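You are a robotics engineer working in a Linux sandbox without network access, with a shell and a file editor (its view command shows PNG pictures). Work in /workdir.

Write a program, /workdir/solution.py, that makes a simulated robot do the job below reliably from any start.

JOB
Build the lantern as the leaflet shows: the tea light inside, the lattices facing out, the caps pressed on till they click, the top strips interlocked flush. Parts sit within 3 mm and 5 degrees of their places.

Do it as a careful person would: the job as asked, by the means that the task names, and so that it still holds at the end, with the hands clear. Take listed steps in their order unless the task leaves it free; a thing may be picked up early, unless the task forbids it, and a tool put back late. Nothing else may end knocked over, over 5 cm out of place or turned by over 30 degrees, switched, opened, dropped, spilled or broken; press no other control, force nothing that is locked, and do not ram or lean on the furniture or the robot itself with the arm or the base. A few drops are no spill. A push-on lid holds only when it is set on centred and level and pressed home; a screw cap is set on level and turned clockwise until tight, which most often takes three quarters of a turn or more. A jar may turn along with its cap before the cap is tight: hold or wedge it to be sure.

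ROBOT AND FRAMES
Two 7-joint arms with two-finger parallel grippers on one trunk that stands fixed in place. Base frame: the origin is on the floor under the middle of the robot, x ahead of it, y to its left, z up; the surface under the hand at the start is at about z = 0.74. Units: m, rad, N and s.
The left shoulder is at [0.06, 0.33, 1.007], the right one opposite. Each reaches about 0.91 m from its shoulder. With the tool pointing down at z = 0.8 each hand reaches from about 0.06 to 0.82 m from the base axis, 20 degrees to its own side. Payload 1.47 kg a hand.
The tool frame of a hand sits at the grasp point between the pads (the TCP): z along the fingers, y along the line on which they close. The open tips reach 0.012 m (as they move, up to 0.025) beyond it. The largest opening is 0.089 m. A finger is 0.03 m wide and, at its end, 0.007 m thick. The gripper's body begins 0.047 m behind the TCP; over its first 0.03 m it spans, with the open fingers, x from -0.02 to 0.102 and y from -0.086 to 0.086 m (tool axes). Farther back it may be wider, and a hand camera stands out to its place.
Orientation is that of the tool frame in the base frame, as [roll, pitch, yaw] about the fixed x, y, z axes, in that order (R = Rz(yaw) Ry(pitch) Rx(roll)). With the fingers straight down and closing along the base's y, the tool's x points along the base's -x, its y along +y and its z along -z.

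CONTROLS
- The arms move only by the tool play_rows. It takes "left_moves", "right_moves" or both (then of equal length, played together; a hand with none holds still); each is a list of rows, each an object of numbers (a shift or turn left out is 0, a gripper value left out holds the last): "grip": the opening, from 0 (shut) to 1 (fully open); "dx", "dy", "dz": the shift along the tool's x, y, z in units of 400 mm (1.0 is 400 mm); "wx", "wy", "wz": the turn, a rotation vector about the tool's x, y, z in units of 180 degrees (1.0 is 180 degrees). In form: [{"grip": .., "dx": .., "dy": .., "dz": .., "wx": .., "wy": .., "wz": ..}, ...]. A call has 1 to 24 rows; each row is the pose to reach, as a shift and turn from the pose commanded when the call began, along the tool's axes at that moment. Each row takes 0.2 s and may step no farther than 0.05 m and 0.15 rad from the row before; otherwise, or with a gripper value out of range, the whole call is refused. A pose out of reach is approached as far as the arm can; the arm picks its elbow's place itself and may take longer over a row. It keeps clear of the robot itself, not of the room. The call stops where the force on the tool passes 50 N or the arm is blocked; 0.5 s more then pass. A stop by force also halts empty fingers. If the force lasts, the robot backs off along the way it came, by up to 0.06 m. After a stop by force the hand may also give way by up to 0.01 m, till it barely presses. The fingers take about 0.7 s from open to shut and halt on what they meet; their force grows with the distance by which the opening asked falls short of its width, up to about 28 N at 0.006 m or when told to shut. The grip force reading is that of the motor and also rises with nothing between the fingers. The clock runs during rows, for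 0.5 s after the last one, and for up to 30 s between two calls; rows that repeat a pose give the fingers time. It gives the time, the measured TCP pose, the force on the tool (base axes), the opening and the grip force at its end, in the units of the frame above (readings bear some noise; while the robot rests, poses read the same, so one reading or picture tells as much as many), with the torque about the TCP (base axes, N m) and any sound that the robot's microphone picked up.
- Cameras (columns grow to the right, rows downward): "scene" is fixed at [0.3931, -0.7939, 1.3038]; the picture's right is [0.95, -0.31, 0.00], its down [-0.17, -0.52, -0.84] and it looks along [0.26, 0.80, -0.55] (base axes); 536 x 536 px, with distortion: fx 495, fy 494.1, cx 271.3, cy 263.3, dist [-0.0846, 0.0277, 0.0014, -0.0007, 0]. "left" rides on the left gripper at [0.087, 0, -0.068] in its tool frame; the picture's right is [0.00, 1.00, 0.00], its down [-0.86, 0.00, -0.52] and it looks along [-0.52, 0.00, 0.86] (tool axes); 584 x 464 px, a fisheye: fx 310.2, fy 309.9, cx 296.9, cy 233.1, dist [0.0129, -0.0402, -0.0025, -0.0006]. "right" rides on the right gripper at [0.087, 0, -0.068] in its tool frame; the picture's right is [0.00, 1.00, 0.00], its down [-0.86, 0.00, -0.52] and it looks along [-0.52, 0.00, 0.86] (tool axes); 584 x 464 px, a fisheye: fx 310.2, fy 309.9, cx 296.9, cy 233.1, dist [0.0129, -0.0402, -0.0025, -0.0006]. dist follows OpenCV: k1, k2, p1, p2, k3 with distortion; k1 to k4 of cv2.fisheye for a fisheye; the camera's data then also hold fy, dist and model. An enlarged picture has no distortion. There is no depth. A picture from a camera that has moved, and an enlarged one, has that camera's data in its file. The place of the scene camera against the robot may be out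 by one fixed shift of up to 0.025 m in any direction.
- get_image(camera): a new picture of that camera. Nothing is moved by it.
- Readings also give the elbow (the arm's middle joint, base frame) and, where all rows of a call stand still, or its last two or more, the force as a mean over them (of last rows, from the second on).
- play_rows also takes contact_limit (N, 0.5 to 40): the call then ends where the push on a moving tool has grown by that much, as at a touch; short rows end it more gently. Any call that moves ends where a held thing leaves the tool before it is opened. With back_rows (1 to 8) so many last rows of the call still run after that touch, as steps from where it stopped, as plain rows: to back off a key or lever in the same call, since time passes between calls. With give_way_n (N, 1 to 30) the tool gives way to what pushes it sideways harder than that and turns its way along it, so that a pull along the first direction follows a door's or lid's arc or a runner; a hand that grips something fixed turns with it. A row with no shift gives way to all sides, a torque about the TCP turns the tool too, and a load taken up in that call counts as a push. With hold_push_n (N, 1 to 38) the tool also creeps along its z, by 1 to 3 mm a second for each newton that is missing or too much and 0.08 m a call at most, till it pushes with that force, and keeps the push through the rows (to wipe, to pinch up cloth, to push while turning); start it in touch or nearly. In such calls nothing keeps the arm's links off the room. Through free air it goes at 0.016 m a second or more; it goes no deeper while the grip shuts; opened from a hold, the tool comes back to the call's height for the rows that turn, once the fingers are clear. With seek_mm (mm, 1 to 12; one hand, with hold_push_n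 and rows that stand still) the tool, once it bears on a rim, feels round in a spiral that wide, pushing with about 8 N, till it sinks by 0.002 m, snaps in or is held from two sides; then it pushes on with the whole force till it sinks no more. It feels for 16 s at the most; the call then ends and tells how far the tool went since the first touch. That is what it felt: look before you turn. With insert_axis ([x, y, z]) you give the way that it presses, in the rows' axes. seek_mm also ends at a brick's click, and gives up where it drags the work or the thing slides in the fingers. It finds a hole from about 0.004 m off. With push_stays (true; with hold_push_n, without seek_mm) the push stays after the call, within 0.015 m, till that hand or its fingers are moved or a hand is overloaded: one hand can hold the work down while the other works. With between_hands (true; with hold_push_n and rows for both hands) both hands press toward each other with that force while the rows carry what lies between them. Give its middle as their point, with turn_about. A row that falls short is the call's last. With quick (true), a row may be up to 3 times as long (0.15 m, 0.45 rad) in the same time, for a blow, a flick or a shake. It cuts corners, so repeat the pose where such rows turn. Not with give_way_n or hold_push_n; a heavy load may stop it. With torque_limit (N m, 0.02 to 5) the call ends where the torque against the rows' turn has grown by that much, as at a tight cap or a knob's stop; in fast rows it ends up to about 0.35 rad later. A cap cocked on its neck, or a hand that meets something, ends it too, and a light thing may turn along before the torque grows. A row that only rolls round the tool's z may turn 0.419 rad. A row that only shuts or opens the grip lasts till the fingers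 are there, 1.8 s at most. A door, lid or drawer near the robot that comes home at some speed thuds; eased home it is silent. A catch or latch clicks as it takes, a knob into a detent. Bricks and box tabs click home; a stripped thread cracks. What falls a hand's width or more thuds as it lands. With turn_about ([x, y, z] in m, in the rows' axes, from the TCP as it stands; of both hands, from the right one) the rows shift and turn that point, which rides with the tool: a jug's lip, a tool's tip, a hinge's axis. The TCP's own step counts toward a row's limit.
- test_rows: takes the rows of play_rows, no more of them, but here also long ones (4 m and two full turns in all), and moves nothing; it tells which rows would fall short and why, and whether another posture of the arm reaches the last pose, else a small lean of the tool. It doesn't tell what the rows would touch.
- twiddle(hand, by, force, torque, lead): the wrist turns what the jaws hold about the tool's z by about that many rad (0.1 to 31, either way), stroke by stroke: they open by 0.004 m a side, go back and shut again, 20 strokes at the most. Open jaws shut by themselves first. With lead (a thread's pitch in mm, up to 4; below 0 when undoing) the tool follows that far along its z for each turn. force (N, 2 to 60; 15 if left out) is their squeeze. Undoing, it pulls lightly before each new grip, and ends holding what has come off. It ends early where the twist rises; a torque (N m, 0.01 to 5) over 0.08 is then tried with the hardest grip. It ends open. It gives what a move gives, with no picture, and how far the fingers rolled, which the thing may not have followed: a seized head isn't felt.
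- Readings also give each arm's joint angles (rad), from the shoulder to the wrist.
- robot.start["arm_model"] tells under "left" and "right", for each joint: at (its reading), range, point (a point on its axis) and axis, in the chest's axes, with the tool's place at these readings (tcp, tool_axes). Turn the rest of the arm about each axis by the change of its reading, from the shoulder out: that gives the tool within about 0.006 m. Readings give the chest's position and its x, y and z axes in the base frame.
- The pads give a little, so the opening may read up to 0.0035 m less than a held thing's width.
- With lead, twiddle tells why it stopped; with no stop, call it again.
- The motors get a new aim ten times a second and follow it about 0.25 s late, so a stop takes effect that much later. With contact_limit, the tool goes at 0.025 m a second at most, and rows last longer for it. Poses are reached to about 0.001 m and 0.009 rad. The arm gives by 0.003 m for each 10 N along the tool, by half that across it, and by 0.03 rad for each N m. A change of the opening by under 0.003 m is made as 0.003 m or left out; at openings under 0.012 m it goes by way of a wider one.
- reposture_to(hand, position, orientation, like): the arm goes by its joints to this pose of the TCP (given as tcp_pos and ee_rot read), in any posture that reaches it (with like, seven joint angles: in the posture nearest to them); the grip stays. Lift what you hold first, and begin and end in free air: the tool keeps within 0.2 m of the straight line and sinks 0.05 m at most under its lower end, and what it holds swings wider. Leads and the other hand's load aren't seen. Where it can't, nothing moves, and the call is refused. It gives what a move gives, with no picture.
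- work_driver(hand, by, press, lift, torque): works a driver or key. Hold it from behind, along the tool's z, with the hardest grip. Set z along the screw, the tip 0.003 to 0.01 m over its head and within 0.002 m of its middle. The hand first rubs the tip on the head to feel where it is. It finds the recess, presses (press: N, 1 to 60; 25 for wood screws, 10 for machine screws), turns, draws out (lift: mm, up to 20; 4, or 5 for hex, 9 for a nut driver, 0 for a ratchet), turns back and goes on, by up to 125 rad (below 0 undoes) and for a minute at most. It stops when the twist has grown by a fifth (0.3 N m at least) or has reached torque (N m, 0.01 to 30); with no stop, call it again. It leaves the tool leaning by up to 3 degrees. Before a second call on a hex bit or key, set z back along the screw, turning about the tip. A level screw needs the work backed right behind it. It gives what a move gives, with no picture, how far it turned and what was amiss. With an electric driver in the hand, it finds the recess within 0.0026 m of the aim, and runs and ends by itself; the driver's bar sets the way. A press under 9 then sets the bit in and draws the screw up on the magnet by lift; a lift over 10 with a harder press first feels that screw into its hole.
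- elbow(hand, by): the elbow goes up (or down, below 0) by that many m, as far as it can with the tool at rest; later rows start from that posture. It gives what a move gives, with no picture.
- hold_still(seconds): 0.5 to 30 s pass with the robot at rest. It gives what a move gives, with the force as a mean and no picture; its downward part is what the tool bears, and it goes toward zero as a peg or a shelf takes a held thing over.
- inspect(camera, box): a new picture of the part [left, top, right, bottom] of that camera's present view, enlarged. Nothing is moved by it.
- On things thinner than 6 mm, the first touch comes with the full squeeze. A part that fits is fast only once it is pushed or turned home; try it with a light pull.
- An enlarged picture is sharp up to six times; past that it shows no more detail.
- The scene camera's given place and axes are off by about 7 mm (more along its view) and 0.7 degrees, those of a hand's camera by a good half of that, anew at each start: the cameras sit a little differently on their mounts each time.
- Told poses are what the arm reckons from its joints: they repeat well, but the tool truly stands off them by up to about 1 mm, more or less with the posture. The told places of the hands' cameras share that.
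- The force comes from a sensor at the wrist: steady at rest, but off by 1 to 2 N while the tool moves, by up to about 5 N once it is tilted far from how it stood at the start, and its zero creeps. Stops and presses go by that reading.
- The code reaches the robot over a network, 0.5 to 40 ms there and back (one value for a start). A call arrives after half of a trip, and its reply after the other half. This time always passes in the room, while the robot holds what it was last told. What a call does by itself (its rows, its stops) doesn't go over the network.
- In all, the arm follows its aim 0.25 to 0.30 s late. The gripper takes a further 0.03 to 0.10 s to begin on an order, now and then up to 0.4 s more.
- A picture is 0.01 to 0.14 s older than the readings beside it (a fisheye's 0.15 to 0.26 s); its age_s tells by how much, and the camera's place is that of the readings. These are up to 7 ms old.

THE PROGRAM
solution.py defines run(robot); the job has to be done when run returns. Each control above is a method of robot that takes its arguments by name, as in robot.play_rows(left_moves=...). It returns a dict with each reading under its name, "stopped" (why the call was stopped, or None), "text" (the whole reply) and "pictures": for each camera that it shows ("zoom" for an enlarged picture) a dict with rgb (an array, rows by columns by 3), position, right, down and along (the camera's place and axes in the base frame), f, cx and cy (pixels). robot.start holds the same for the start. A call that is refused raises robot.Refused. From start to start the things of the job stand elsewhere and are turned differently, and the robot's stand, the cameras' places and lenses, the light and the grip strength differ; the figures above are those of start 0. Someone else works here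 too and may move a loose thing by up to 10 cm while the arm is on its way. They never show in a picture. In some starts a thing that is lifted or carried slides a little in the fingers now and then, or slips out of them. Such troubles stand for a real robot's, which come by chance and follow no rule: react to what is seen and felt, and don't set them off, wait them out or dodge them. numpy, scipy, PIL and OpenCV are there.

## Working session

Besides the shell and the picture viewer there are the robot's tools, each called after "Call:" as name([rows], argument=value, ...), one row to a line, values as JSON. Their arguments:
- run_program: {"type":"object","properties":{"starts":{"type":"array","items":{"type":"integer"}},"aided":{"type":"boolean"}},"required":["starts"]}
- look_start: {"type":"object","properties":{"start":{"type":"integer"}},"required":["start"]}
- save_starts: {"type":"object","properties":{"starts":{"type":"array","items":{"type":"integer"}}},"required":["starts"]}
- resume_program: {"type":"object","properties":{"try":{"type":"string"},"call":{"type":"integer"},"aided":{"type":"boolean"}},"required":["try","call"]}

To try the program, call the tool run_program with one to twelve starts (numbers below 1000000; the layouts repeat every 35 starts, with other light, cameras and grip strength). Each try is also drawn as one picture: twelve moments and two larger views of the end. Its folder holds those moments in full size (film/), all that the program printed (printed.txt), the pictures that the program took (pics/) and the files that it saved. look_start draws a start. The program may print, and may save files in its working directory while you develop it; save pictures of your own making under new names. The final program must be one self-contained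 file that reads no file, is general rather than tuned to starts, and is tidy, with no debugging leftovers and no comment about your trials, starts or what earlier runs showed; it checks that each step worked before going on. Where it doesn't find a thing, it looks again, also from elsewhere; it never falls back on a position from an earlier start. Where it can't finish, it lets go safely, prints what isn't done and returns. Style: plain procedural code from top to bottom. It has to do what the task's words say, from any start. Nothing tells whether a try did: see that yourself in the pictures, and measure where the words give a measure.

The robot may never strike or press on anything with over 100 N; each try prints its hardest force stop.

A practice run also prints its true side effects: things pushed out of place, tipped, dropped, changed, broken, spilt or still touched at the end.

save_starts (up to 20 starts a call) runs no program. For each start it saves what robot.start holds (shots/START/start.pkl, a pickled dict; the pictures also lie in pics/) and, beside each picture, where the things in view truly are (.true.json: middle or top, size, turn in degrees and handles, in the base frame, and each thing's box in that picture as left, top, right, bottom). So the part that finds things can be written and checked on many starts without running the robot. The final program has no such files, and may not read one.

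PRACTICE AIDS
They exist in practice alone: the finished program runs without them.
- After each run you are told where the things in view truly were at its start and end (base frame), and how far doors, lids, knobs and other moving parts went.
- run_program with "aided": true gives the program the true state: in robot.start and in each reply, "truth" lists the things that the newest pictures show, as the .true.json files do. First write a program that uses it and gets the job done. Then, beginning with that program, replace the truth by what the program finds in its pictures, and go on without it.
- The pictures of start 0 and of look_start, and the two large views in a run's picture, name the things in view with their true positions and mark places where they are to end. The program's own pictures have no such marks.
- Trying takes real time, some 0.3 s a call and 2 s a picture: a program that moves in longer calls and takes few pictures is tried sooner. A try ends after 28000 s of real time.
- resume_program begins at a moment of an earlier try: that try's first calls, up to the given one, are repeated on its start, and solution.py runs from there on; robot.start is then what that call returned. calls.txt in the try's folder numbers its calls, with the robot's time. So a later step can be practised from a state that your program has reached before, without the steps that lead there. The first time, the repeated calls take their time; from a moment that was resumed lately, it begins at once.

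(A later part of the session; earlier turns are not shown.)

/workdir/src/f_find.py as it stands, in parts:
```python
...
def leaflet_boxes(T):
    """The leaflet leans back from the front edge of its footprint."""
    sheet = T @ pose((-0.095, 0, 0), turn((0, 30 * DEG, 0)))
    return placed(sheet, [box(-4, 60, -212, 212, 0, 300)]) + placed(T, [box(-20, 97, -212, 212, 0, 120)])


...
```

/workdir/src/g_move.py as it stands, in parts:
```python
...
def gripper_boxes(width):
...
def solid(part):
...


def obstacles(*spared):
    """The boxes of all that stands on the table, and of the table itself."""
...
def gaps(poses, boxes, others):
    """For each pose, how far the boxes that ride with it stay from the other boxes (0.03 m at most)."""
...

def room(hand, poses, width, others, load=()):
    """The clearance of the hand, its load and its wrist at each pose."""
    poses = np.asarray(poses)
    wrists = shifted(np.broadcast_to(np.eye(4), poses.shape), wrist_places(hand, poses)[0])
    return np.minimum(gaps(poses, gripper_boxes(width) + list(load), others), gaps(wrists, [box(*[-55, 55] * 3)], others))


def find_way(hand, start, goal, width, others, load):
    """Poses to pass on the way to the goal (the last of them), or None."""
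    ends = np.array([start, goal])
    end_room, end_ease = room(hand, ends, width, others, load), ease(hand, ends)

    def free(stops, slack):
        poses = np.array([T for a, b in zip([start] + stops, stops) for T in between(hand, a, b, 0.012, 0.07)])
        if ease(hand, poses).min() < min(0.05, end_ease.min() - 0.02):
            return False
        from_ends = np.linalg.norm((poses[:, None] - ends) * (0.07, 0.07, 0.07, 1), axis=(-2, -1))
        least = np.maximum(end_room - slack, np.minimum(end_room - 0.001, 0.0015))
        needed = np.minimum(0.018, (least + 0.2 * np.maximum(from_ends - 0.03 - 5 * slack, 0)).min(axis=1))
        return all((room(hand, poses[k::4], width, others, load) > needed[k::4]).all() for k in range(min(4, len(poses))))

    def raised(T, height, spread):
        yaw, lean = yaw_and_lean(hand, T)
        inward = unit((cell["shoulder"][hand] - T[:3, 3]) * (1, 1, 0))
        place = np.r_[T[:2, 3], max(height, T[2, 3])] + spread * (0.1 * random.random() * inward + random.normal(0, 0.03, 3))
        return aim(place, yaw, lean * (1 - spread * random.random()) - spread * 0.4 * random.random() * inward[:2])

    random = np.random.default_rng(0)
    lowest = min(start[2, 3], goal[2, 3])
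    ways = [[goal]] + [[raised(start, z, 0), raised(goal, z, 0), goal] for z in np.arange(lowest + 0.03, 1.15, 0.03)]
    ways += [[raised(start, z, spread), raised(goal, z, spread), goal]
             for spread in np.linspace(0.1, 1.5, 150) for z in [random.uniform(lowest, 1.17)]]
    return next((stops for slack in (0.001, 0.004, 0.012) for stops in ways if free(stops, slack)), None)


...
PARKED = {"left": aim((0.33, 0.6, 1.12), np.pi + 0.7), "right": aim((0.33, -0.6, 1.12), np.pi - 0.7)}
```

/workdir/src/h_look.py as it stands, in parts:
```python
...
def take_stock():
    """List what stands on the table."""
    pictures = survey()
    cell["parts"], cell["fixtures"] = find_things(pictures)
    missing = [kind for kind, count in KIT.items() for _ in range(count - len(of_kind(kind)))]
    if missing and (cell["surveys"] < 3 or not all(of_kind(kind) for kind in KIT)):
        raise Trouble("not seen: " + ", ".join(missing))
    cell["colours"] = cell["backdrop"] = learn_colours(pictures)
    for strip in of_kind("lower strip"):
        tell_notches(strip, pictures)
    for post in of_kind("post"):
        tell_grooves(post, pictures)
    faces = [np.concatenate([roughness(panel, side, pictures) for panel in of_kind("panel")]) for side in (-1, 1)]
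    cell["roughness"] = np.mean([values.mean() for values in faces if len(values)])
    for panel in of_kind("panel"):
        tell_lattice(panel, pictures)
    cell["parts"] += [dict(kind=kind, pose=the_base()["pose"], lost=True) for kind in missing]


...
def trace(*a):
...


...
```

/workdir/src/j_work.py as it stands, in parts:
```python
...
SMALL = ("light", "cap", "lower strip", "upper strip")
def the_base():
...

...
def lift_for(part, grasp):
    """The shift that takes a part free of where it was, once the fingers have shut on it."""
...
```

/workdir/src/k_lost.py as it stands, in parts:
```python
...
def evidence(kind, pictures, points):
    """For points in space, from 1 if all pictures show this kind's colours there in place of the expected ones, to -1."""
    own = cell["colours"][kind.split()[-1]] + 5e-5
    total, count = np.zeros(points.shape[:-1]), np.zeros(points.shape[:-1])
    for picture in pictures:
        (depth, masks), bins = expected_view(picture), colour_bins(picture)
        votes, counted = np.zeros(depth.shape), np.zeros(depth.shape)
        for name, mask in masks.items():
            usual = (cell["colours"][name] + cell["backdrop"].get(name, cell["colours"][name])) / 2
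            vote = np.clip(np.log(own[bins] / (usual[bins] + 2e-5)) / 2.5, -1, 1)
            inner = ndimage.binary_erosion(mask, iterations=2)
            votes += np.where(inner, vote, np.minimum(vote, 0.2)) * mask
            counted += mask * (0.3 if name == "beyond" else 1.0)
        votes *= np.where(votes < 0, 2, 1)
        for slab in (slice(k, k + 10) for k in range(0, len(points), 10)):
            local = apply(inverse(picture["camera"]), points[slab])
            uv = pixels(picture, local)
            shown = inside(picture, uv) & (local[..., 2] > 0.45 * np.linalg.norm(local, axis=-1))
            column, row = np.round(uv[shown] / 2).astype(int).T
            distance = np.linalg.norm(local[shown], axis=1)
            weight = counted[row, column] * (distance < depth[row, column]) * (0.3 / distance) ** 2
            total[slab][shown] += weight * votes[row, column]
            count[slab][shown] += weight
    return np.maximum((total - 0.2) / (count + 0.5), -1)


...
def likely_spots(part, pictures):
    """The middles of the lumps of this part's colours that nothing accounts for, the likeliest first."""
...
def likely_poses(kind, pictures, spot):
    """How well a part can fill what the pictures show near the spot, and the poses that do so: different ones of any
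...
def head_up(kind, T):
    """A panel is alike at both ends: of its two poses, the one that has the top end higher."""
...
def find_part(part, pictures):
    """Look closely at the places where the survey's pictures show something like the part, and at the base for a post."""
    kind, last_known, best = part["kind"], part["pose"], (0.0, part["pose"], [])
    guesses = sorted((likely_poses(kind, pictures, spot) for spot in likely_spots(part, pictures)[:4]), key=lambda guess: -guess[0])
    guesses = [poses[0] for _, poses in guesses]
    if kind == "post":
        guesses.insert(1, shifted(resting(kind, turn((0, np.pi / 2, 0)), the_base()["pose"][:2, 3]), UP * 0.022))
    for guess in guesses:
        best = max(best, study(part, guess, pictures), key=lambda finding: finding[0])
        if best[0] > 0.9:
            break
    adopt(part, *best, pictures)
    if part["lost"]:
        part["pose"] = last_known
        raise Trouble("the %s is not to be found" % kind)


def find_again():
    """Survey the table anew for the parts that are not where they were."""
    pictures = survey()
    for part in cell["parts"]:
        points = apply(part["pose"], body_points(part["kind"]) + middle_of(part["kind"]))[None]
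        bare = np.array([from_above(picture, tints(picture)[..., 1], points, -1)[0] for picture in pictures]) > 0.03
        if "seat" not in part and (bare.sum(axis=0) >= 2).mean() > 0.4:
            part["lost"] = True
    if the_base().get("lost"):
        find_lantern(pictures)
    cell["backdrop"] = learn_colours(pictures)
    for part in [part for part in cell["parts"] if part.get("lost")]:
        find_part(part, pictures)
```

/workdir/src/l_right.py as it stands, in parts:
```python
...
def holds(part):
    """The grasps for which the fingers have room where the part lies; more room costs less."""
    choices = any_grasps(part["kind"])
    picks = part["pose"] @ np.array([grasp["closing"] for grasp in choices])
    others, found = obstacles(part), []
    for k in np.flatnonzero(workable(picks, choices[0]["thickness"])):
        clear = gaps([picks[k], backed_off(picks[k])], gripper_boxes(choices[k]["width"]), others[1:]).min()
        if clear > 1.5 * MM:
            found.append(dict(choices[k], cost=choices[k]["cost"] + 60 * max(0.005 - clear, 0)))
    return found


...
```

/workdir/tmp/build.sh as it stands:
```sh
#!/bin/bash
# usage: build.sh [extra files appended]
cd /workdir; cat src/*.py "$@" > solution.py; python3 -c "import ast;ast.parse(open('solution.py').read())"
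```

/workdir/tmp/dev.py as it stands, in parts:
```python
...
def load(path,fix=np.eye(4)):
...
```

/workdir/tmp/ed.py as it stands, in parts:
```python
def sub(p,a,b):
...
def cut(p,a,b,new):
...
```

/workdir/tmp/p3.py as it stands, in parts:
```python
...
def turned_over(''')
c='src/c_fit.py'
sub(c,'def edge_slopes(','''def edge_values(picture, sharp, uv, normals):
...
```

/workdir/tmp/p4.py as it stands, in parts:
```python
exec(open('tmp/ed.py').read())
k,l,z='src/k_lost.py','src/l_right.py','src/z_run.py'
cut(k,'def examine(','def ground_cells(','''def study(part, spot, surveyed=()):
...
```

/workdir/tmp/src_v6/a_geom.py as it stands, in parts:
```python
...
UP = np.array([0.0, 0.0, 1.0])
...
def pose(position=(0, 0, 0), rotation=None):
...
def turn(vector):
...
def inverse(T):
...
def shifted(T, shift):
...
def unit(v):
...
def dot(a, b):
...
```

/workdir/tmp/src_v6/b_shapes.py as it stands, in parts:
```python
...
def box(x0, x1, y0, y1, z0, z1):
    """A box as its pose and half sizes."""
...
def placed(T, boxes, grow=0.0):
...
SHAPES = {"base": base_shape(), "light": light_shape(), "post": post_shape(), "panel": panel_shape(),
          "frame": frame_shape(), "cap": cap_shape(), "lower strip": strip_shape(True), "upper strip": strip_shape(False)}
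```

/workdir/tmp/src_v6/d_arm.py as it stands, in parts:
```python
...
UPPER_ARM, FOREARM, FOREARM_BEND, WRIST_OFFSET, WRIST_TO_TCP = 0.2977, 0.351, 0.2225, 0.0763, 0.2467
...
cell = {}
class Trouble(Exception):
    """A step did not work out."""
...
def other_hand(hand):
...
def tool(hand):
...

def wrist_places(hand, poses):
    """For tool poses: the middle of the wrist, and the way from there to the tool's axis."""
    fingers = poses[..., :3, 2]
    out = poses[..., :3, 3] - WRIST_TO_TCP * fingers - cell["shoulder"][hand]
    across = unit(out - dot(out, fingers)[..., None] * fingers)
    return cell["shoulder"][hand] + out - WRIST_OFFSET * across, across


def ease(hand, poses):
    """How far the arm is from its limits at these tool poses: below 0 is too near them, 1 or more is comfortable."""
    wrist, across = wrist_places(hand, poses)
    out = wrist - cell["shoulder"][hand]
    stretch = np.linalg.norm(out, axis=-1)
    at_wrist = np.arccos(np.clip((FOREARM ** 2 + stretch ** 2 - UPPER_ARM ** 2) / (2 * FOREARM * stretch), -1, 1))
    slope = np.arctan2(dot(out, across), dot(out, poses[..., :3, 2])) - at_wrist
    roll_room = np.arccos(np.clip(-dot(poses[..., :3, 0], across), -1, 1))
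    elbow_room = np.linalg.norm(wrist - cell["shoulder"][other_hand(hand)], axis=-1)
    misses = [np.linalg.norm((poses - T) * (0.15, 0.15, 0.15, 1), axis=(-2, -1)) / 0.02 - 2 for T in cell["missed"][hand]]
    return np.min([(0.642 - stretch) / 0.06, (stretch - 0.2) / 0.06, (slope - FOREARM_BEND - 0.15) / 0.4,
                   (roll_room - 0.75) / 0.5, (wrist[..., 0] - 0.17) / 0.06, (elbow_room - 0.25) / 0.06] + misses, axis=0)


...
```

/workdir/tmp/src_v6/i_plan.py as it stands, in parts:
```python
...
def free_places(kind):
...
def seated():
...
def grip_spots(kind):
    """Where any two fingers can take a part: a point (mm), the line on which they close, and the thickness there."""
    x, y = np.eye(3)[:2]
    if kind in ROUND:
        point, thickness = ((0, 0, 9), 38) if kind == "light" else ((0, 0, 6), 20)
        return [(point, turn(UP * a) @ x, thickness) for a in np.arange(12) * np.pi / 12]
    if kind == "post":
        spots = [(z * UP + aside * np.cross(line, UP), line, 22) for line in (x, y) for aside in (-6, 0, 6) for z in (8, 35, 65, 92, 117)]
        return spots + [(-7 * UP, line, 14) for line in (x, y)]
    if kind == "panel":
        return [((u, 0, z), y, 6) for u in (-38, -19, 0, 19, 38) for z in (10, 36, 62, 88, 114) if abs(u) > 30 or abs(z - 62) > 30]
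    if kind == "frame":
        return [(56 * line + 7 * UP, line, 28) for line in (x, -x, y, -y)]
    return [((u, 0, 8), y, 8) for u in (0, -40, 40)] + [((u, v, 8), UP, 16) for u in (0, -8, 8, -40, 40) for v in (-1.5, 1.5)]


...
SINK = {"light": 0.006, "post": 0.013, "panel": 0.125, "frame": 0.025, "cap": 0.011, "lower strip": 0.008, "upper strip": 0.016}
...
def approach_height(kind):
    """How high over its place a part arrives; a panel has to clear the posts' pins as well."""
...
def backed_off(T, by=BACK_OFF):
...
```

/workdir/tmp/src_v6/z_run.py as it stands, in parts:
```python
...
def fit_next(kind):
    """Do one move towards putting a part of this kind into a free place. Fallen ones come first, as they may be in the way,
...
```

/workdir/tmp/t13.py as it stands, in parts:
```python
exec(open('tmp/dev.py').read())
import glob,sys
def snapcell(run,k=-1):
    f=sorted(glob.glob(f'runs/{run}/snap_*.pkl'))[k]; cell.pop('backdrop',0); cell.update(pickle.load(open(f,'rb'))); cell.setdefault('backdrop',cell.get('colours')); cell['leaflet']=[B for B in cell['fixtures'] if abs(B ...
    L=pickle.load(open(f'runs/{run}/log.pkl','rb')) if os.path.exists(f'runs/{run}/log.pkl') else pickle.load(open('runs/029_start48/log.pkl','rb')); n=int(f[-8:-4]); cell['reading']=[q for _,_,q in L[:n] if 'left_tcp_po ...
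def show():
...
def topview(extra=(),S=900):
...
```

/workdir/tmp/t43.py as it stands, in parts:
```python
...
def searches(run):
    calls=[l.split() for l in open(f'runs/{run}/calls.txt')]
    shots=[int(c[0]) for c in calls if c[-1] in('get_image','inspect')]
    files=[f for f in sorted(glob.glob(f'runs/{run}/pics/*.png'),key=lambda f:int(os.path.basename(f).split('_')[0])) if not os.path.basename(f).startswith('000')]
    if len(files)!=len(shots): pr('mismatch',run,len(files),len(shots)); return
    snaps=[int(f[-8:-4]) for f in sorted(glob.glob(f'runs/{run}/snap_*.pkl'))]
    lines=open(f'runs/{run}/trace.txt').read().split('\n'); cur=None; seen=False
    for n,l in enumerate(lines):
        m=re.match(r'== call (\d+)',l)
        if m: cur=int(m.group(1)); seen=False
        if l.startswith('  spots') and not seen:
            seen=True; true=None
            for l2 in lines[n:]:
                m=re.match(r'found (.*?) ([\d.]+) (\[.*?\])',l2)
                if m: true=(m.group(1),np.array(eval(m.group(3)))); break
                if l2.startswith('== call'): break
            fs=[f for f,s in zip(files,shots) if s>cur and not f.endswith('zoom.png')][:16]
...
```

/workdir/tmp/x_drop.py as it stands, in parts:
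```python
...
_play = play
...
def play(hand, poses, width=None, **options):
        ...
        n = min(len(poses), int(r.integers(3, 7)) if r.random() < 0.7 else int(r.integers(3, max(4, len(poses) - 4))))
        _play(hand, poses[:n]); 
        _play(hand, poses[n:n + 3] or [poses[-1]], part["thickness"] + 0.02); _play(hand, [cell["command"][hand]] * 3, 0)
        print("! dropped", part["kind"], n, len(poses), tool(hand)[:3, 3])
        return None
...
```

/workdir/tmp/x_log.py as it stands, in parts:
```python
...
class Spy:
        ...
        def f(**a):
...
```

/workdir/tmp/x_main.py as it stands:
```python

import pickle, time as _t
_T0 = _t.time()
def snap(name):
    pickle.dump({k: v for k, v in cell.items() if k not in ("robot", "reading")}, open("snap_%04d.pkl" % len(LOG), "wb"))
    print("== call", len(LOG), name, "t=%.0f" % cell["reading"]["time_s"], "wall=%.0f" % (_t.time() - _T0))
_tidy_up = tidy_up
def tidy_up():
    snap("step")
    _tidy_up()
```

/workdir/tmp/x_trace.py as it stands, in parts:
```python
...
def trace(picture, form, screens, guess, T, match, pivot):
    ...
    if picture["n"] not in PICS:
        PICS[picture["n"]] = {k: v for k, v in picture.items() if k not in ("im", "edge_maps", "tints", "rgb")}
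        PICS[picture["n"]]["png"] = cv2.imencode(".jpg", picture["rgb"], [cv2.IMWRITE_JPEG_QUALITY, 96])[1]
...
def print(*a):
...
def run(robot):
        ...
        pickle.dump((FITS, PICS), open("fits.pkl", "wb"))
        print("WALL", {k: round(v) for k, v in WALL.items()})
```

```bash
cd /workdir && cat > tmp/t46.py <<'EOF'
exec(open('tmp/t13.py').read())
L=pickle.load(open('runs/034_start179/log.pkl','rb'))
for n in range(152,173):
    q=L[n][2]
    if 'left_elbow' in q: print(n,np.array(q['left_elbow']),np.array(q['left_joint angles']))
def snapat(run,n):
    return snapcell(run,max(i for i,f in enumerate(sorted(glob.glob(f'runs/{run}/snap_*.pkl'))) if int(f[-8:-4])<=n))
snapat('034_start179',164); cell['reading']=L[164][2]; T=tool('left'); print('wrist',wrist_places('left',T)[0]); show(); 
im=topview([(B,(0,255,255)) for B in placed(T,gripper_boxes(0.022))]+[((pose(wrist_places('left',T)[0]),np.ones(3)*0.055),(255,0,255)),((pose(L[164][2]['left_elbow']),np.ones(3)*0.055),(255,0,0))],600)
L=snapat('034_start143',161); cell['reading']=L[161][2]; T=tool('right'); print([ (p['kind'],round(gaps([T],gripper_boxes(0.0356),solid(p))[0]*1000),round(gaps([T],gripper_boxes(0.0888),solid(p))[0]*1000)) for p in cell['parts'] if gaps([T],gripper_boxes(0.0356),solid(p))[0]<0.03]); show()
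im2=topview([(B,(0,255,255)) for B in placed(T,gripper_boxes(0.0356))],600)
Image.fromarray(np.hstack([im,im2])).save('tmp/m.png')
EOF
timeout 300 python3 tmp/t46.py
```

```text
153 [0.25 0.46 1.19] [-0.81  0.82  1.1   1.95 -0.86  0.38 -1.12]
155 [0.32 0.33 1.15] [-0.14  0.93  0.66  1.07 -0.47  1.11  0.17]
157 [0.33 0.36 1.12] [-0.21  1.03  0.55  1.17  0.08  0.96  1.63]
159 [0.34 0.36 1.12] [-0.2   1.04  0.54  1.17  0.08  0.95  1.63]
160 [0.34 0.35 1.1 ] [-0.16  1.1   0.53  1.14  0.07  0.91  1.63]
161 [0.34 0.35 1.1 ] [-0.15  1.09  0.52  1.14  0.07  0.91  1.64]
162 [0.34 0.35 1.11] [-0.16  1.05  0.53  1.15  0.08  0.93  1.65]
163 [0.32 0.46 1.09] [-0.63  1.21  1.17  1.51 -0.23  0.79 -0.36]
164 [0.31 0.5  1.01] [-0.77  1.51  1.37  1.62 -0.51  0.74 -1.29]
165 [-0.03  0.46  1.26] [-2.46  0.64  2.19  1.98 -0.36  1.59  0.21]
166 [-0.05  0.43  1.26] [-2.64  0.62  2.25  1.89 -0.47  1.67  0.37]
167 [-0.05  0.48  1.24] [-2.43  0.79  2.22  1.87 -0.62  1.78  0.52]
168 [-0.05  0.48  1.24] [-2.43  0.79  2.22  1.87 -0.62  1.78  0.52]
169 [0.26 0.56 1.02] [-1.03  1.52  1.53  1.84 -0.79  0.93 -0.72]
170 [0.3  0.51 0.97] [-0.82  1.68  1.52  1.63 -0.81  0.87 -1.07]
171 [0.33 0.43 1.09] [-0.51  1.19  1.07  1.33 -0.36  0.9   0.96]
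172 [0.34 0.38 1.09] [-0.3   1.15  0.79  1.14 -0.23  0.95  1.79]
wrist [0.58 0.28 0.97]
post [ 0.52 -0.02  0.76] 180 
post [ 0.59 -0.02  0.76] 90 
post [0.61 0.08 0.81] 131 True
panel [0.53 0.33 0.74] -90 
panel [0.59 0.33 0.74] -90 
panel [0.65 0.33 0.74] -90 
panel [0.71 0.33 0.74] -90 
base [0.52 0.12 0.74] -22 
frame [0.78 0.49 0.74] -37 
lower strip [ 0.46 -0.09  0.74] -90 
upper strip [ 0.63 -0.14  0.74] 80 
lower strip [ 0.48 -0.19  0.74] 15 
upper strip [ 0.73 -0.11  0.74] 89 
cap [0.82 0.03 0.74] 0 
cap [ 0.59 -0.33  0.74] 0 
cap [ 0.51 -0.11  0.74] 0 
cap [ 0.58 -0.08  0.74] 0 
[('post', 0, 16), ('post', 21, 21)]
post [ 0.42 -0.12  0.76] 180 
post [ 0.49 -0.07  0.81] 50 True
panel [0.43 0.23 0.74] -90 
panel [0.49 0.23 0.74] -90 
panel [0.55 0.23 0.74] -90 
panel [0.61 0.23 0.74] -90 
base [0.55 0.04 0.74] 4 
frame [0.43 0.42 0.74] 29 
lower strip [ 0.46 -0.26  0.74] -90 
upper strip [ 0.61 -0.22  0.74] 88 
upper strip [ 0.54 -0.25  0.74] -82 
lower strip [0.36 0.1  0.74] 58 
cap [ 0.66 -0.26  0.74] 0 
cap [ 0.58 -0.34  0.74] 0 
cap [ 0.41 -0.27  0.74] 0 
cap [ 0.32 -0.1   0.74] 0 
```

View /workdir/tmp/m.png

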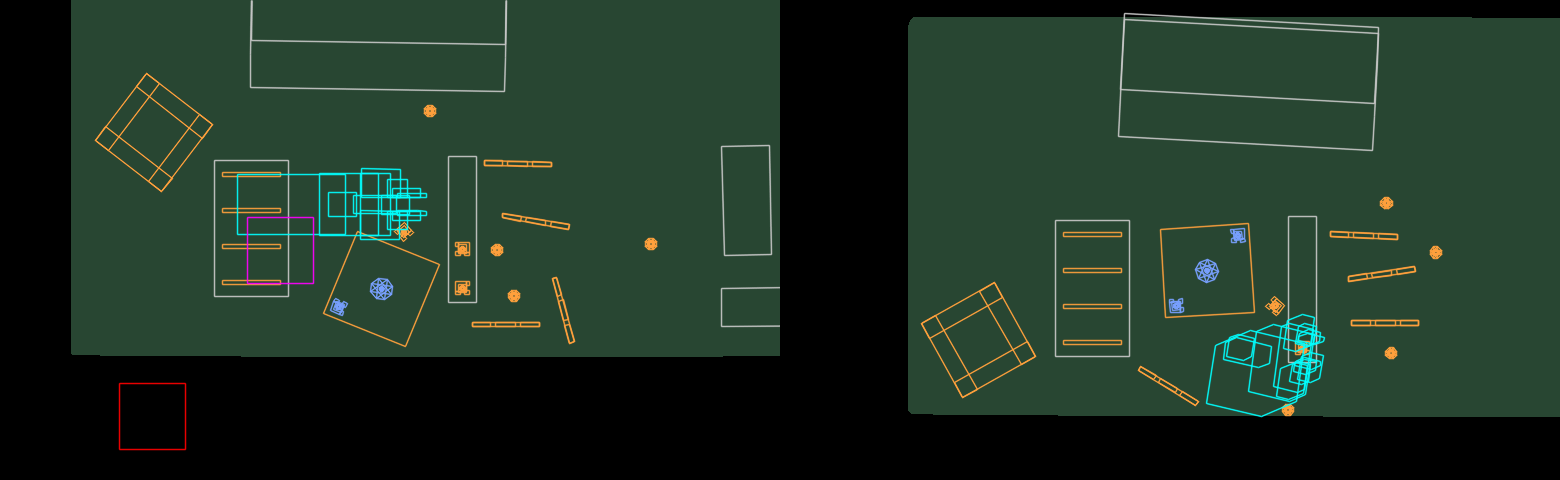

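```bash
cd /workdir && ls shots | head -3; cat > tmp/t47.py <<'EOF'
exec(open('tmp/t13.py').read())
start=pickle.load(open(sorted(glob.glob('shots/*/start.pkl'))[0],'rb'))
def fk(hand,q):
    m=start['arm_model'][hand]; P=np.array(m['point'],float); A=np.array(m['axis'],float); tcp=np.array(m['tcp'],float)
    for k in range(7):
        R=turn(A[k]*(q[k]-m['at'][k])); P[k+1:]=(P[k+1:]-P[k])@R.T+P[k]; A[k+1:]=A[k+1:]@R.T; tcp=(tcp-P[k])@R.T+P[k]
    return P+start['chest position'],A,tcp+start['chest position']
if __name__=='__main__':
  L=pickle.load(open('runs/034_start179/log.pkl','rb'))
  np.set_printoptions(precision=3)
  for n in (163,164,169,170):
    q=L[n][2]; P,A,tcp=fk('left',q['left_joint angles']); print(n,q['left_tcp_pos'],tcp); print(P[2:]); print(A[3:6])
EOF
timeout 300 python3 tmp/t47.py; ls runs/034_start179/film
```

```text
0
1
10
163 [0.6853, 0.0901, 0.855] [0.685 0.09  0.855]
[[0.281 0.492 1.11 ]
 [0.315 0.458 1.091]
 [0.609 0.289 1.001]
 [0.609 0.289 1.001]
 [0.685 0.205 0.951]]
[[ 0.03   0.508 -0.861]
 [-0.697  0.627  0.346]
 [ 0.19   0.628 -0.755]]
164 [0.6601, 0.0699, 0.845] [0.66  0.069 0.846]
[[0.271 0.533 1.023]
 [0.307 0.496 1.013]
 [0.587 0.295 0.949]
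 [0.587 0.295 0.949]
 [0.66  0.2   0.92 ]]
[[-0.096  0.179 -0.979]
 [-0.648  0.736  0.198]
 [ 0.282  0.473 -0.835]]
169 [0.614, 0.1458, 0.8818] [0.613 0.145 0.882]
[[0.209 0.582 1.022]
 [0.254 0.555 1.02 ]
 [0.548 0.363 1.006]
 [0.548 0.363 1.006]
 [0.613 0.263 0.975]]
[[-0.007  0.066 -0.998]
 [-0.694  0.718  0.052]
 [ 0.505  0.537 -0.676]]
170 [0.6547, 0.0811, 0.8493] [0.655 0.081 0.85 ]
[[0.259 0.542 0.974]
 [0.297 0.506 0.972]
 [0.587 0.31  0.949]
 [0.587 0.31  0.949]
 [0.655 0.209 0.927]]
[[-0.111 -0.047 -0.993]
 [-0.684  0.728  0.042]
 [ 0.446  0.464 -0.765]]
00_0s.png
01_47s.png
02_104s.png
03_178s.png
04_249s.png
05_392s.png
06_549s.png
07_771s.png
08_1027s.png
09_1267s.png
10_1482s.png
11_1690s.png
```

```bash
cd /workdir && python3 tmp/mont.py tmp/m.png 3 600 runs/034_start179/film/0[0-5]*.png
```

```text
(no output)
```

View /workdir/tmp/m.png

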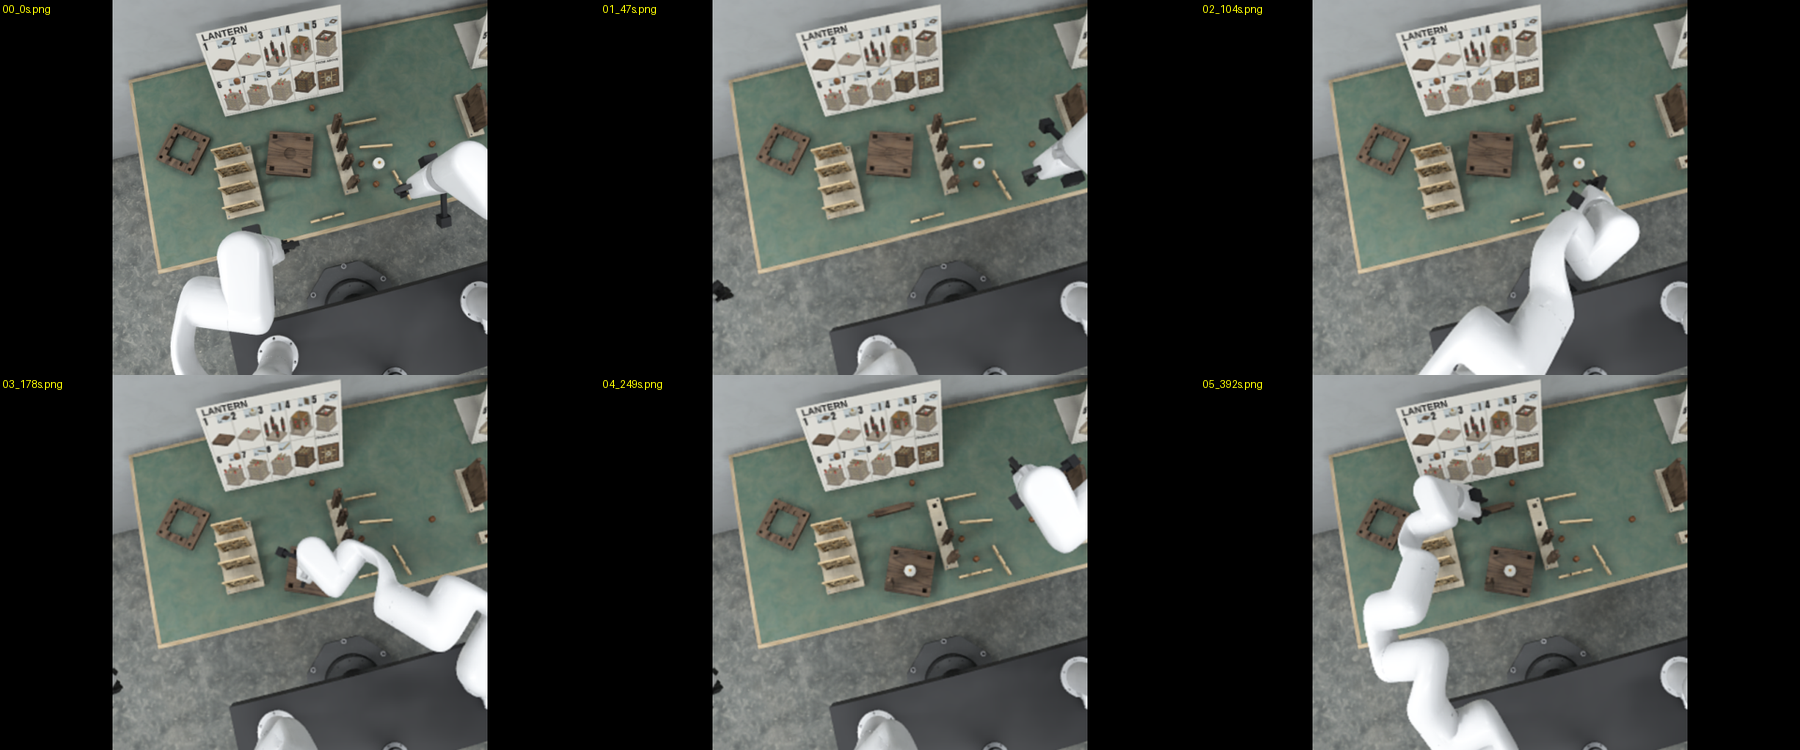

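```bash
cd /workdir && rm -rf tmp/src_a && cp -r src tmp/src_a && cat > tmp/p.py <<'EOF'
exec(open('tmp/ed.py').read())
c,e,k,l='src/c_fit.py','src/e_map.py','src/k_lost.py','src/l_right.py'
cut(d,'def wrist_places(hand, poses):','    roll_room =','''def arm_posture(hand, poses):
    """For tool poses: the middle of the wrist, the way from there to the tool's axis, and the angle from fingers to forearm."""
    fingers = poses[..., :3, 2]
    out = poses[..., :3, 3] - WRIST_TO_TCP * fingers - cell["shoulder"][hand]
    across = unit(out - dot(out, fingers)[..., None] * fingers)
    out = out - WRIST_OFFSET * across
    stretch = np.linalg.norm(out, axis=-1)
    at_wrist = np.arccos(np.clip((FOREARM ** 2 + stretch ** 2 - UPPER_ARM ** 2) / (2 * FOREARM * stretch), -1, 1))
    return cell["shoulder"][hand] + out, across, np.arctan2(dot(out, across), dot(out, fingers)) - at_wrist


def ease(hand, poses):
    """How far the arm is from its limits at these tool poses: below 0 is too near them, 1 or more is comfortable."""
    wrist, across, slope = arm_posture(hand, poses)
    stretch = np.linalg.norm(wrist - cell["shoulder"][hand], axis=-1)
''')
cut(g,'def room(hand, poses','def find_way(','''def room(hand, poses, width, others, load=()):
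    """The clearance at each pose of the hand, its load, the wrist and the forearm, which bows out to the arm's own side."""
    poses, forearms = np.array(poses), np.array(poses)
    wrist, across, slope = arm_posture(hand, poses)
    along = np.cos(slope)[:, None] * poses[:, :3, 2] + np.sin(slope)[:, None] * across
    hinge = np.cross(across, poses[:, :3, 2])
    forearms[:, :3] = np.stack([along, hinge, np.cross(along, hinge), wrist], axis=-1)
    arm = [box(*[-50, 50] * 3), box(-200, 40, 0, 95 if hand == "left" else -95, -40, 40)]
    return np.minimum(gaps(poses, gripper_boxes(width) + list(load), others), gaps(forearms, arm, others))


''')
EOF
python3 tmp/p.py; grep -n wrist_places src/*.py
cat > tmp/t48.py <<'EOF'
# offline: the nominal plans on every layout
import sys
SRC=sys.argv[1]
exec(open('tmp/t13.py').read().replace("exec(open('tmp/dev.py').read())","exec(open('tmp/dev.py').read().replace('/workdir/src/','/workdir/%s/'%SRC))"))
import re
OUT=[]
def fit_part(part,ch):
    hand,grasp,kind=ch['hand'],ch['grasp'],part['kind']; name,seat=free_places(kind)[ch['target']]
    a=backed_off(part['pose']@grasp['closing']); w1=find_way(hand,cell['command'][hand],a,grasp['width'],obstacles(),[])
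    b=shifted(the_base()['pose']@seat,UP*approach_height(kind))@grasp['pose']
    w2=find_way(hand,shifted(part['pose']@grasp['closing'],lift_for(part,grasp)),b,grasp['thickness'],obstacles(part),placed(inverse(grasp['pose']),SHAPES[kind]['boxes']))
    OUT.append('%s%s%d%s'%(kind[0],hand[0].upper(),round(grasp['cost']*10),'' if w1 and w2 else '!!!'))
    part.update(seat=seat,place=name,pose=the_base()['pose']@seat); cell['command'][hand]=backed_off(part['pose']@grasp['pose']); cell['command'][other_hand(hand)]=PARKED[other_hand(hand)]
def set_aside(part,ch): OUT.append('ASIDE'); part['pose']=head_up(part['kind'],ch['spot'])
def drag(*a): OUT.append('DRAG'); raise Trouble('drag')
done=set()
for r in sorted(glob.glob('runs/0[1-3]*_start*'),reverse=True):
    lay=int(r.split('start')[1])%35; fs=sorted(glob.glob(r+'/snap_*.pkl'))
    if lay in done or len(fs)<4 or int(r[5:8])<19: continue
    if 'Trouble' in open(r+'/trace.txt').read().split('== call %d'%int(fs[2][-8:-4]))[0]: continue
    snapcell(r[5:],2)
    if 'area' not in cell or len(cell['parts'])!=19 or seated(): continue
    done.add(lay); OUT.clear(); t=time.time()
    try:
        for kind in SINK:
            for _ in range(12):
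                if free_places(kind): fit_next(kind)
    except Trouble as e: OUT.append(str(e))
    print('%2d'%lay,' '.join(OUT),'%.0fs'%(time.time()-t),flush=True)
EOF
cat tmp/o1.txt tmp/o2.txt | cut -c1-90
```

```text
034_start142   3 post         *0.65  -0.03  -0.12  0.49   | *0.63  -0.03  -0.12  0.49  
034_start142  12 panel        *0.13  0.18  -0.24  -0.25   | *0.19  0.17  -0.25  -0.25  
034_start142  16 frame        *0.37  -0.19  -0.23  -0.30  | *0.37  -0.22  -0.22  -0.30 
034_start142  17 frame        *0.33 *0.38  -0.29  -0.26   | *0.36 *0.34  -0.22  -0.29  
034_start142  27 lower strip  *0.48  0.39  0.18  -0.10    | *0.48  0.41  0.21  -0.08   
032_start142   3 post         *0.55  -0.03  -0.11  0.38   | *0.54  -0.04  -0.11  0.38  
032_start143   5 post         *0.57  -0.02  -0.11  -0.03  | *0.57  -0.03  -0.11  -0.04 
032_start143   9 post         *0.48  -0.04  -0.13  0.29   | *0.47  -0.03  -0.16  0.29  
032_start143  11 panel        *0.38  0.30  -0.24  -0.23   | *0.34  0.30  -0.23  -0.25  
032_start143  17 panel        *0.25  0.34  -0.25  0.27    | +0.24  0.34  -0.26  -0.09  
```

```bash
cd /workdir && sed -i 's/box(-4, 60, -212, 212, 0, 300)/box(0, 60, -212, 212, 0, 300)/' src/f_find.py && sed -i 's/((0, 0, 6), 20)/((0, 0, 8), 20)/' src/i_plan.py && sleep 575; wc -l tmp/o1.txt tmp/o2.txt
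```

```text
  30 tmp/o1.txt
  34 tmp/o2.txt
  64 total
```

```bash
cd /workdir && sleep 330; for k in 1 2; do paste <(cut -c1-90 tmp/o${k}a.txt) <(cut -c30-90 tmp/o$k.txt) | awk '{$1=substr($1,10)}1' | grep -v "no truth" | grep "panel\|post\|cap"; done; pgrep -f t43b
```

```text
142 3 post *0.61 -0.01 -0.12 0.48 | *0.65 -0.01 -0.12 0.49 *0.65 -0.03 -0.12 0.49 | *0.63 -0.03 -0.12 0.49
142 12 panel *0.09 0.18 -0.25 -0.25 | *0.19 0.19 -0.25 -0.25 *0.13 0.18 -0.24 -0.25 | *0.19 0.17 -0.25 -0.25
143 5 post *0.57 -0.02 -0.13 -0.03 | *0.57 -0.04 -0.12 -0.04 *0.55 -0.03 -0.12 -0.34 | *0.57 -0.03 -0.13 -0.31
144 6 post -0.09 -0.13 *-0.23 *-0.26 | -0.09 -0.13 *-0.25 *-0.25 -0.08 -0.12 *-0.22 -0.22 | -0.08 -0.12 -0.23 -0.23
144 11 panel *0.47 -0.26 0.10 -0.23 | *0.43 -0.25 0.12 -0.22 *0.40 -0.26 0.13 -0.23 | *0.40 -0.25 0.10 -0.21
144 17 panel 0.49 0.21 0.13 -0.27 | 0.52 0.24 0.15 -0.25 0.54 0.23 0.14 -0.27 | 0.53 0.25 0.15 -0.26
145 9 panel *-0.17 -0.22 0.14 -0.22 | +0.03 -0.19 0.16 -0.23 +0.16 -0.20 0.17 -0.23 | +0.20 -0.21 0.17 -0.23
145 21 cap -0.21 *0.12 -0.08 -0.17 | -0.20 *0.12 -0.08 -0.17 0.34 -0.20 *0.12 -0.08 | 0.50 -0.20 0.48 *0.12
145 25 cap *0.11 -0.25 -0.24 -0.28 | *0.12 -0.26 -0.22 -0.24 0.37 *0.11 0.25 -0.25 | 0.60 *0.12 -0.26 -0.24
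145 27 cap *0.10 -0.17 -0.28 -0.03 | *0.10 -0.17 -0.29 -0.03 0.38 *0.10 0.22 0.37 | 0.59 *0.10 0.23 -0.17
145 28 cap *0.05 -0.28 -0.15 -0.22 | *0.05 -0.25 -0.16 -0.18 0.35 0.34 0.18 *0.05 | 0.54 *0.05 -0.25 0.54
145 30 cap -0.25 *-0.01 *-0.01 -0.17 | -0.25 *-0.00 *-0.01 -0.17 0.32 0.21 -0.26 0.27 | 0.55 -0.25 0.22 0.44
145 31 cap -0.06 *-0.07 -0.37 -0.17 | -0.06 *-0.07 -0.24 -0.37 0.30 0.24 0.09 -0.06 | 0.59 0.26 -0.06 *-0.07
145 32 cap -0.26 *0.01 *0.01 -0.35 | -0.25 -0.12 *0.01 *0.01 0.35 0.17 -0.24 *0.01 | 0.53 -0.23 *0.01 *0.01
145 33 cap -0.23 *0.01 *0.01 -0.17 | -0.25 *0.01 *0.02 -0.17 0.36 -0.24 0.36 *0.02 | 0.59 -0.23 *0.01 *0.02
147 5 post *0.56 -0.09 -0.14 0.43 | *0.57 -0.07 -0.14 0.43 *0.57 -0.07 -0.13 0.44 | *0.55 -0.08 -0.14 0.44
147 13 panel *0.35 -0.21 -0.24 0.12 | *0.42 -0.21 -0.23 0.13 *0.39 -0.22 -0.25 0.10 | *0.37 -0.22 -0.25 0.14
154 6 post *0.06 -0.04 -0.11 -0.05 | *0.04 -0.02 -0.12 -0.03 *0.07 -0.02 -0.12 -0.04 | *0.08 -0.03 -0.12 -0.03
154 11 panel *0.45 -0.21 -0.25 -0.20 | *0.43 -0.23 -0.25 -0.19 *0.42 -0.22 -0.24 -0.22 | *0.43 -0.22 -0.24 -0.23
155 6 post *0.50 -0.02 -0.15 -0.01 | *0.50 -0.03 -0.14 -0.03 *0.49 -0.02 -0.14 -0.03 | *0.51 -0.02 -0.15 -0.03
155 12 panel *0.24 *0.23 -0.26 -0.27 | *0.32 *0.34 -0.17 -0.26 *0.43 -0.03 -0.27 *0.41 | *0.41 0.11 *0.46 -0.27
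160 12 panel +-0.33 -0.22 -0.21 0.07 | -0.22 +-0.17 -0.22 -0.24 0.02 -0.22 -0.24 0.02 | +0.24 -0.23 -0.22 0.03
177 11 panel *0.42 0.32 0.05 -0.23 | *0.47 0.34 0.01 -0.23 *0.41 *0.36 0.07 -0.23 | *0.42 *0.33 0.06 -0.23
179 5 post *0.55 *-0.04 -0.13 0.01 | *0.55 *-0.00 -0.13 0.02 *0.57 +0.05 -0.13 0.02 | *0.56 +0.03 -0.13 0.02
179 14 panel *0.35 -0.20 -0.24 0.15 | *0.38 -0.19 -0.23 0.13 *0.35 -0.19 -0.23 0.12 | *0.32 -0.20 -0.23 0.14
180 9 panel 0.45 *0.07 0.36 -0.20 | *0.16 0.45 0.35 -0.21 +0.24 0.45 0.36 -0.20 | +0.25 0.46 0.35 -0.20
142 3 post *0.55 -0.03 -0.11 0.38 | *0.56 -0.05 -0.10 0.39 *0.55 -0.03 -0.11 0.38 | *0.54 -0.04 -0.11 0.38
143 5 post *0.55 -0.01 -0.11 -0.04 | *0.56 -0.03 -0.11 -0.05 *0.57 -0.02 -0.11 -0.03 | *0.57 -0.03 -0.11 -0.04
143 9 post *0.46 -0.05 -0.15 0.30 | *0.46 -0.04 -0.17 0.30 *0.48 -0.04 -0.13 0.29 | *0.47 -0.03 -0.16 0.29
143 11 panel *0.28 0.28 -0.23 -0.23 | *0.33 0.28 -0.23 -0.24 *0.38 0.30 -0.24 -0.23 | *0.34 0.30 -0.23 -0.25
143 17 panel *0.09 0.35 *0.04 -0.25 | *0.05 0.36 -0.25 0.26 *0.25 0.34 -0.25 0.27 | +0.24 0.34 -0.26 -0.09
143 19 panel 0.43 0.31 -0.25 0.43 | 0.43 0.30 -0.25 0.42 0.42 0.30 -0.25 0.42 | 0.44 0.31 -0.25 0.42
144 11 post 0.29 -0.26 -0.12 -0.12 | 0.29 -0.25 -0.11 -0.12 0.27 -0.25 -0.11 -0.13 | 0.27 -0.24 -0.13 -0.12
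145 8 panel *0.28 0.43 0.35 0.34 | *0.37 0.44 0.34 0.35 *0.39 0.45 0.34 0.35 | *0.42 0.44 0.34 0.34
145 30 panel 0.39 *-0.03 0.30 -0.23 | 0.39 *0.11 0.31 -0.23 *0.18 0.39 0.31 -0.23 | *0.24 0.39 0.32 -0.23
147 5 post *0.61 -0.12 -0.14 0.43 | *0.61 -0.10 -0.14 0.45 *0.59 -0.10 -0.14 0.44 | *0.60 -0.09 -0.15 0.44
147 13 panel *0.14 0.12 0.11 -0.24 | *0.24 -0.26 0.11 0.11 *0.31 -0.15 0.10 0.10 | *0.29 -0.14 -0.08 0.11
151 4 post *0.31 -0.11 -0.13 0.32 | *0.32 -0.13 -0.13 0.32 *0.32 -0.09 -0.13 0.32 | *0.33 -0.10 -0.13 0.32
151 5 post *0.38 -0.11 -0.14 -0.09 | *0.40 -0.11 -0.13 -0.11 *0.40 -0.11 -0.14 -0.13 | *0.41 -0.11 -0.14 -0.11
151 7 post *0.63 -0.10 -0.14 -0.21 | *0.62 -0.09 -0.14 -0.19 *0.63 -0.09 -0.14 -0.22 | *0.62 -0.11 -0.14 -0.22
151 14 panel *0.09 -0.24 -0.24 0.07 | *0.17 -0.24 -0.27 0.06 *0.22 0.06 -0.24 -0.25 | *0.22 0.06 -0.25 -0.25
153 4 post *0.58 -0.12 -0.14 -0.11 | *0.57 -0.11 -0.13 -0.20 *0.58 -0.10 -0.14 *0.59 | *0.59 -0.09 -0.13 -0.22
153 12 panel *0.29 -0.24 -0.24 -0.24 | *0.30 -0.20 -0.24 -0.23 *0.34 -0.21 -0.24 -0.21 | *0.33 -0.23 -0.25 -0.23
154 6 post *0.01 -0.06 -0.13 -0.06 | *0.01 -0.06 -0.13 -0.05 *0.01 -0.06 -0.12 -0.05 | *0.01 -0.05 -0.13 -0.05
155 6 post *0.12 -0.02 -0.15 -0.02 | *0.16 -0.03 -0.15 -0.04 *0.17 -0.03 -0.15 -0.02 | *0.18 -0.04 -0.15 -0.03
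156 10 panel *0.29 -0.23 -0.22 0.12 | *0.40 -0.23 -0.19 0.12 *0.36 -0.23 -0.23 0.12 | *0.39 -0.24 -0.20 0.12
156 20 cap *0.72 -0.11 -0.13 -0.10 | *0.73 -0.12 -0.13 -0.07 *0.73 0.28 0.27 -0.13 | *0.73 0.41 0.41 0.41
157 8 post *0.29 -0.07 -0.13 +0.27 | *0.29 -0.06 -0.14 *0.30 *0.30 -0.06 -0.14 *0.31 | *0.30 -0.06 -0.14 *0.30
157 10 panel *0.30 0.02 -0.23 -0.25 | *0.30 0.04 -0.20 -0.25 *0.32 0.07 -0.24 -0.26 | *0.28 0.03 -0.23 -0.25
```

```bash
cd /workdir && cat > tmp/p.py <<'EOF'
exec(open('tmp/ed.py').read())
c,e,k,l='src/c_fit.py','src/e_map.py','src/k_lost.py','src/l_right.py'
sub(k,'''in place of the expected ones, to -1."""
    own = cell["colours"][kind.split()[-1]] + 5e-5
''','''in place of the expected ones, to -1.
    The colours of the latest survey are expected too (the racks' emptied holes), if the part is too small to have tinged them."""
    own, latest = cell["colours"][kind.split()[-1]] + 5e-5, cell["latest colours"] if kind in SMALL else {}
''')
sub(k,'cell["backdrop"].get(name, cell["colours"][name])','latest.get(name, cell["colours"][name])')
sub(k,'cell["backdrop"] = learn_colours','cell["latest colours"] = learn_colours')
sub(h,'cell["colours"] = cell["backdrop"] =','cell["colours"] = cell["latest colours"] =')
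sub(k,'''    guesses = sorted((likely_poses(kind, pictures, spot) for spot in likely_spots(part, pictures)[:4]), key=lambda guess: -guess[0])
    guesses = [poses[0] for _, poses in guesses]
''','''    fillings = [likely_poses(kind, pictures, spot) for spot in likely_spots(part, pictures)[:4]]
    guesses = [fillings[k][1][0] for k in np.argsort([0.2 * rank - filling for rank, (filling, _) in enumerate(fillings)])]
''')
sub('tmp/t13.py',"cell.pop('backdrop',0); ","cell.pop('backdrop',0); cell.pop('latest colours',0); ")
sub('tmp/t13.py',"cell.setdefault('backdrop',cell.get('colours'));","cell.setdefault('latest colours',cell.get('backdrop',cell.get('colours')));")
sub('tmp/x_drop.py','''        _play(hand, poses[:n]); 
''','''        stopped = _play(hand, poses[:n])
        if stopped: return stopped
''')
sub('tmp/x_trace.py','"edge_maps", "tints", "rgb")','"edge_maps", "tints", "rgb", "roughness")')
sub('tmp/x_trace.py','''        print("WALL",''','''        import resource; print("RSS", resource.getrusage(0).ru_maxrss // 1024)
        print("WALL",''')
EOF
python3 tmp/p.py; (OMP_NUM_THREADS=1 timeout 1100 python3 tmp/t48.py tmp/src_a > tmp/o1.txt 2>&1 &) ; OMP_NUM_THREADS=1 timeout 570 python3 tmp/t48.py src > tmp/o2.txt 2>&1; cat tmp/o2.txt; diff <(sed 's/ [0-9]*s$//' tmp/o1.txt) <(sed 's/ [0-9]*s$//' tmp/o2.txt)
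```

```text
 5 lR0 pR2 pR2 pL5 pL0 pL0 pL0 pL0 pL0 fL0 cR2 cL0 cL0 cL0 lR2 lR0 uR0 uR0 3s
 4 lR0 pR2 pL0 pL0 pR0 pL0 pL0 pL0 pL0 fL0 cL5 cR0 cL0 cL0 lL0 lL0 uR0 uR0 3s
20 lR0 pL0 pL0 pL0 pL0 pL0 pL0 pL0 pL0 fL0 cR0 cR0 cL0 cL0 lR0 lL0 ASIDE uL0 uL0 4s
14 lR0 pR0 pL0 pL0 pL0 pL0 pL0 pL0 pL0 fL0 cR0 cL0 cL0 cL0 lL0 lL0 uR0 uL0 3s
 7 lL0 pR2 pR0 pL0 pL0 pL0 pL0 pL0 pL0 fL0 cR0 cR0 cR0 cL0 lR10 lL0 uR0 uR0 4s
17 lL0 pL0 pL0 pL0 pL0 pL0 pL0 pL0 pL0 fL0 cL0 cR0 cL0 cR0 lR0 lL0 uR0 uL0 3s
16 lR0 pL2 pL0 pL0 pL0 pL0 pL0 pL0 pL0 fL0 cR5 cL0 cR0 cL0 lR0 lL0 uR0 uR0 4s
13 lL0 pR0 pL0 pR0 pL0 pL0 pL0 pL0 pL0 fL0 cR5 cR0 cL0 cL0 lR0 lR0 uR0 uR0 3s
25 lR0 pR3 pR0 pR0 pL0 pL0 pL0 pL0 pL0 fL0 cR7 cL0 cL0 cR0 lR16 lR0 uR0 uR0 3s
22 lL2 pR2 pR0 pL0 pL0 pL0 pL0 pL0 pL0 fL0 cR3 cR0 cR2 cL0 lL0 lL0 uR0 uR0 3s
18 lL0 pL2 pL0 pL0 pL0 pL0 pL0 pL0 pL0 fL0 cL3 cR0 cL0 cR2 lR0 lL0 uR0 uL0 3s
10 lL0 pR2 pR0 pR7 pL0 pL0 pL0 pL0 pL0 fL0 cR0 cR0 cL2 cL0 lR7 lR0 uR0 uR0 3s
 6 lL0 pR3 pR2 pL0 pL0 pL0 pL0 pL0 pL0 fL0 cR2 cR2 cR2 cL2 lR0 lL2 ASIDE uR0 uL0 5s
 1 lL0 pL2 pL0 pL0 pL0 pL0 pL0 pL0 pL0 fL0 cR3 cR2 cR7 cL0 lR19 lL0 uL0 uL0 2s
34 lL0 pR3 pR2 pL0 pL0 pL0 pL0 pL0 pL0 fL0 cR5 cR2 cR3 cL3 lL0 lL0 uR0 ASIDE uL0 4s
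33 lL0 pL0 pL0 pL0 pL0 pL0 pL0 pL0 pL0 fL0 cL0 cL0 cR0 cL0 lR2 lL0 uL0 uL0 2s
29 lL0 pR0 pR0 pL0 pL0 pL0 pL0 pL0 pL0 fL0 cR0 cR0 cL0 cL0 lR10 lR0 uR0 uR0 3s
27 lL0 pL0 pL0 pL0 pL0 pL0 pL0 pL0 pL0 fL0 cR2 cR0 cL0 cL0 lR2 lL0 uL0 uL0 3s
23 lL0 pL3 pL0 pL0 pL0 pL2 pL0 pL0 pL0 fL0 cR8 cL0 cL0 cL0 lL5 lL0 ASIDE uL0 uL0 4s
19 lL0 pR0 pL0 pR0 pL0 pL0 pL0 pL0 pL0 fL0 cR3 cR0 cR2 cR2 lL0 lR0 uR0 uR0 5s
12 lL0 pL0 pL0 pR3 pL0 pL0 pL0 pL0 pL0 fL0 cR0 cL0 cL0 cL0 lR3 lL0 uR0 uL0 4s
 9 lR0 pR0 pR0 pR0 pR0 pL0 pL0 pL0 pL0 fL0 cR0 cR0 cR0 cR0 lR3 lL0 uR0 uR0 3s
30 lR0 pR0 pR0 pL0 pL0 pL0 pL0 pL0 pL0 fL0 cR2 cR0 cR0 cR2 lR0 lL0 ASIDE uR0 uL0 4s
2c2
<  4 lR0 pR2 pL0 pL0 pR0 pL0 pL0 pL0 pL0 fL0 cR7 cR0 cL0 cL0 lL0 lL0 uR0 uR0
---
>  4 lR0 pR2 pL0 pL0 pR0 pL0 pL0 pL0 pL0 fL0 cL5 cR0 cL0 cL0 lL0 lL0 uR0 uR0
```

```bash
cd /workdir && bash tmp/build.sh tmp/x_main.py tmp/x_trace.py tmp/x_log.py; du -sh runs; df -h . | tail -1
```

```text
26G	runs
/dev/vda        252G   28G   54G  34% /
```

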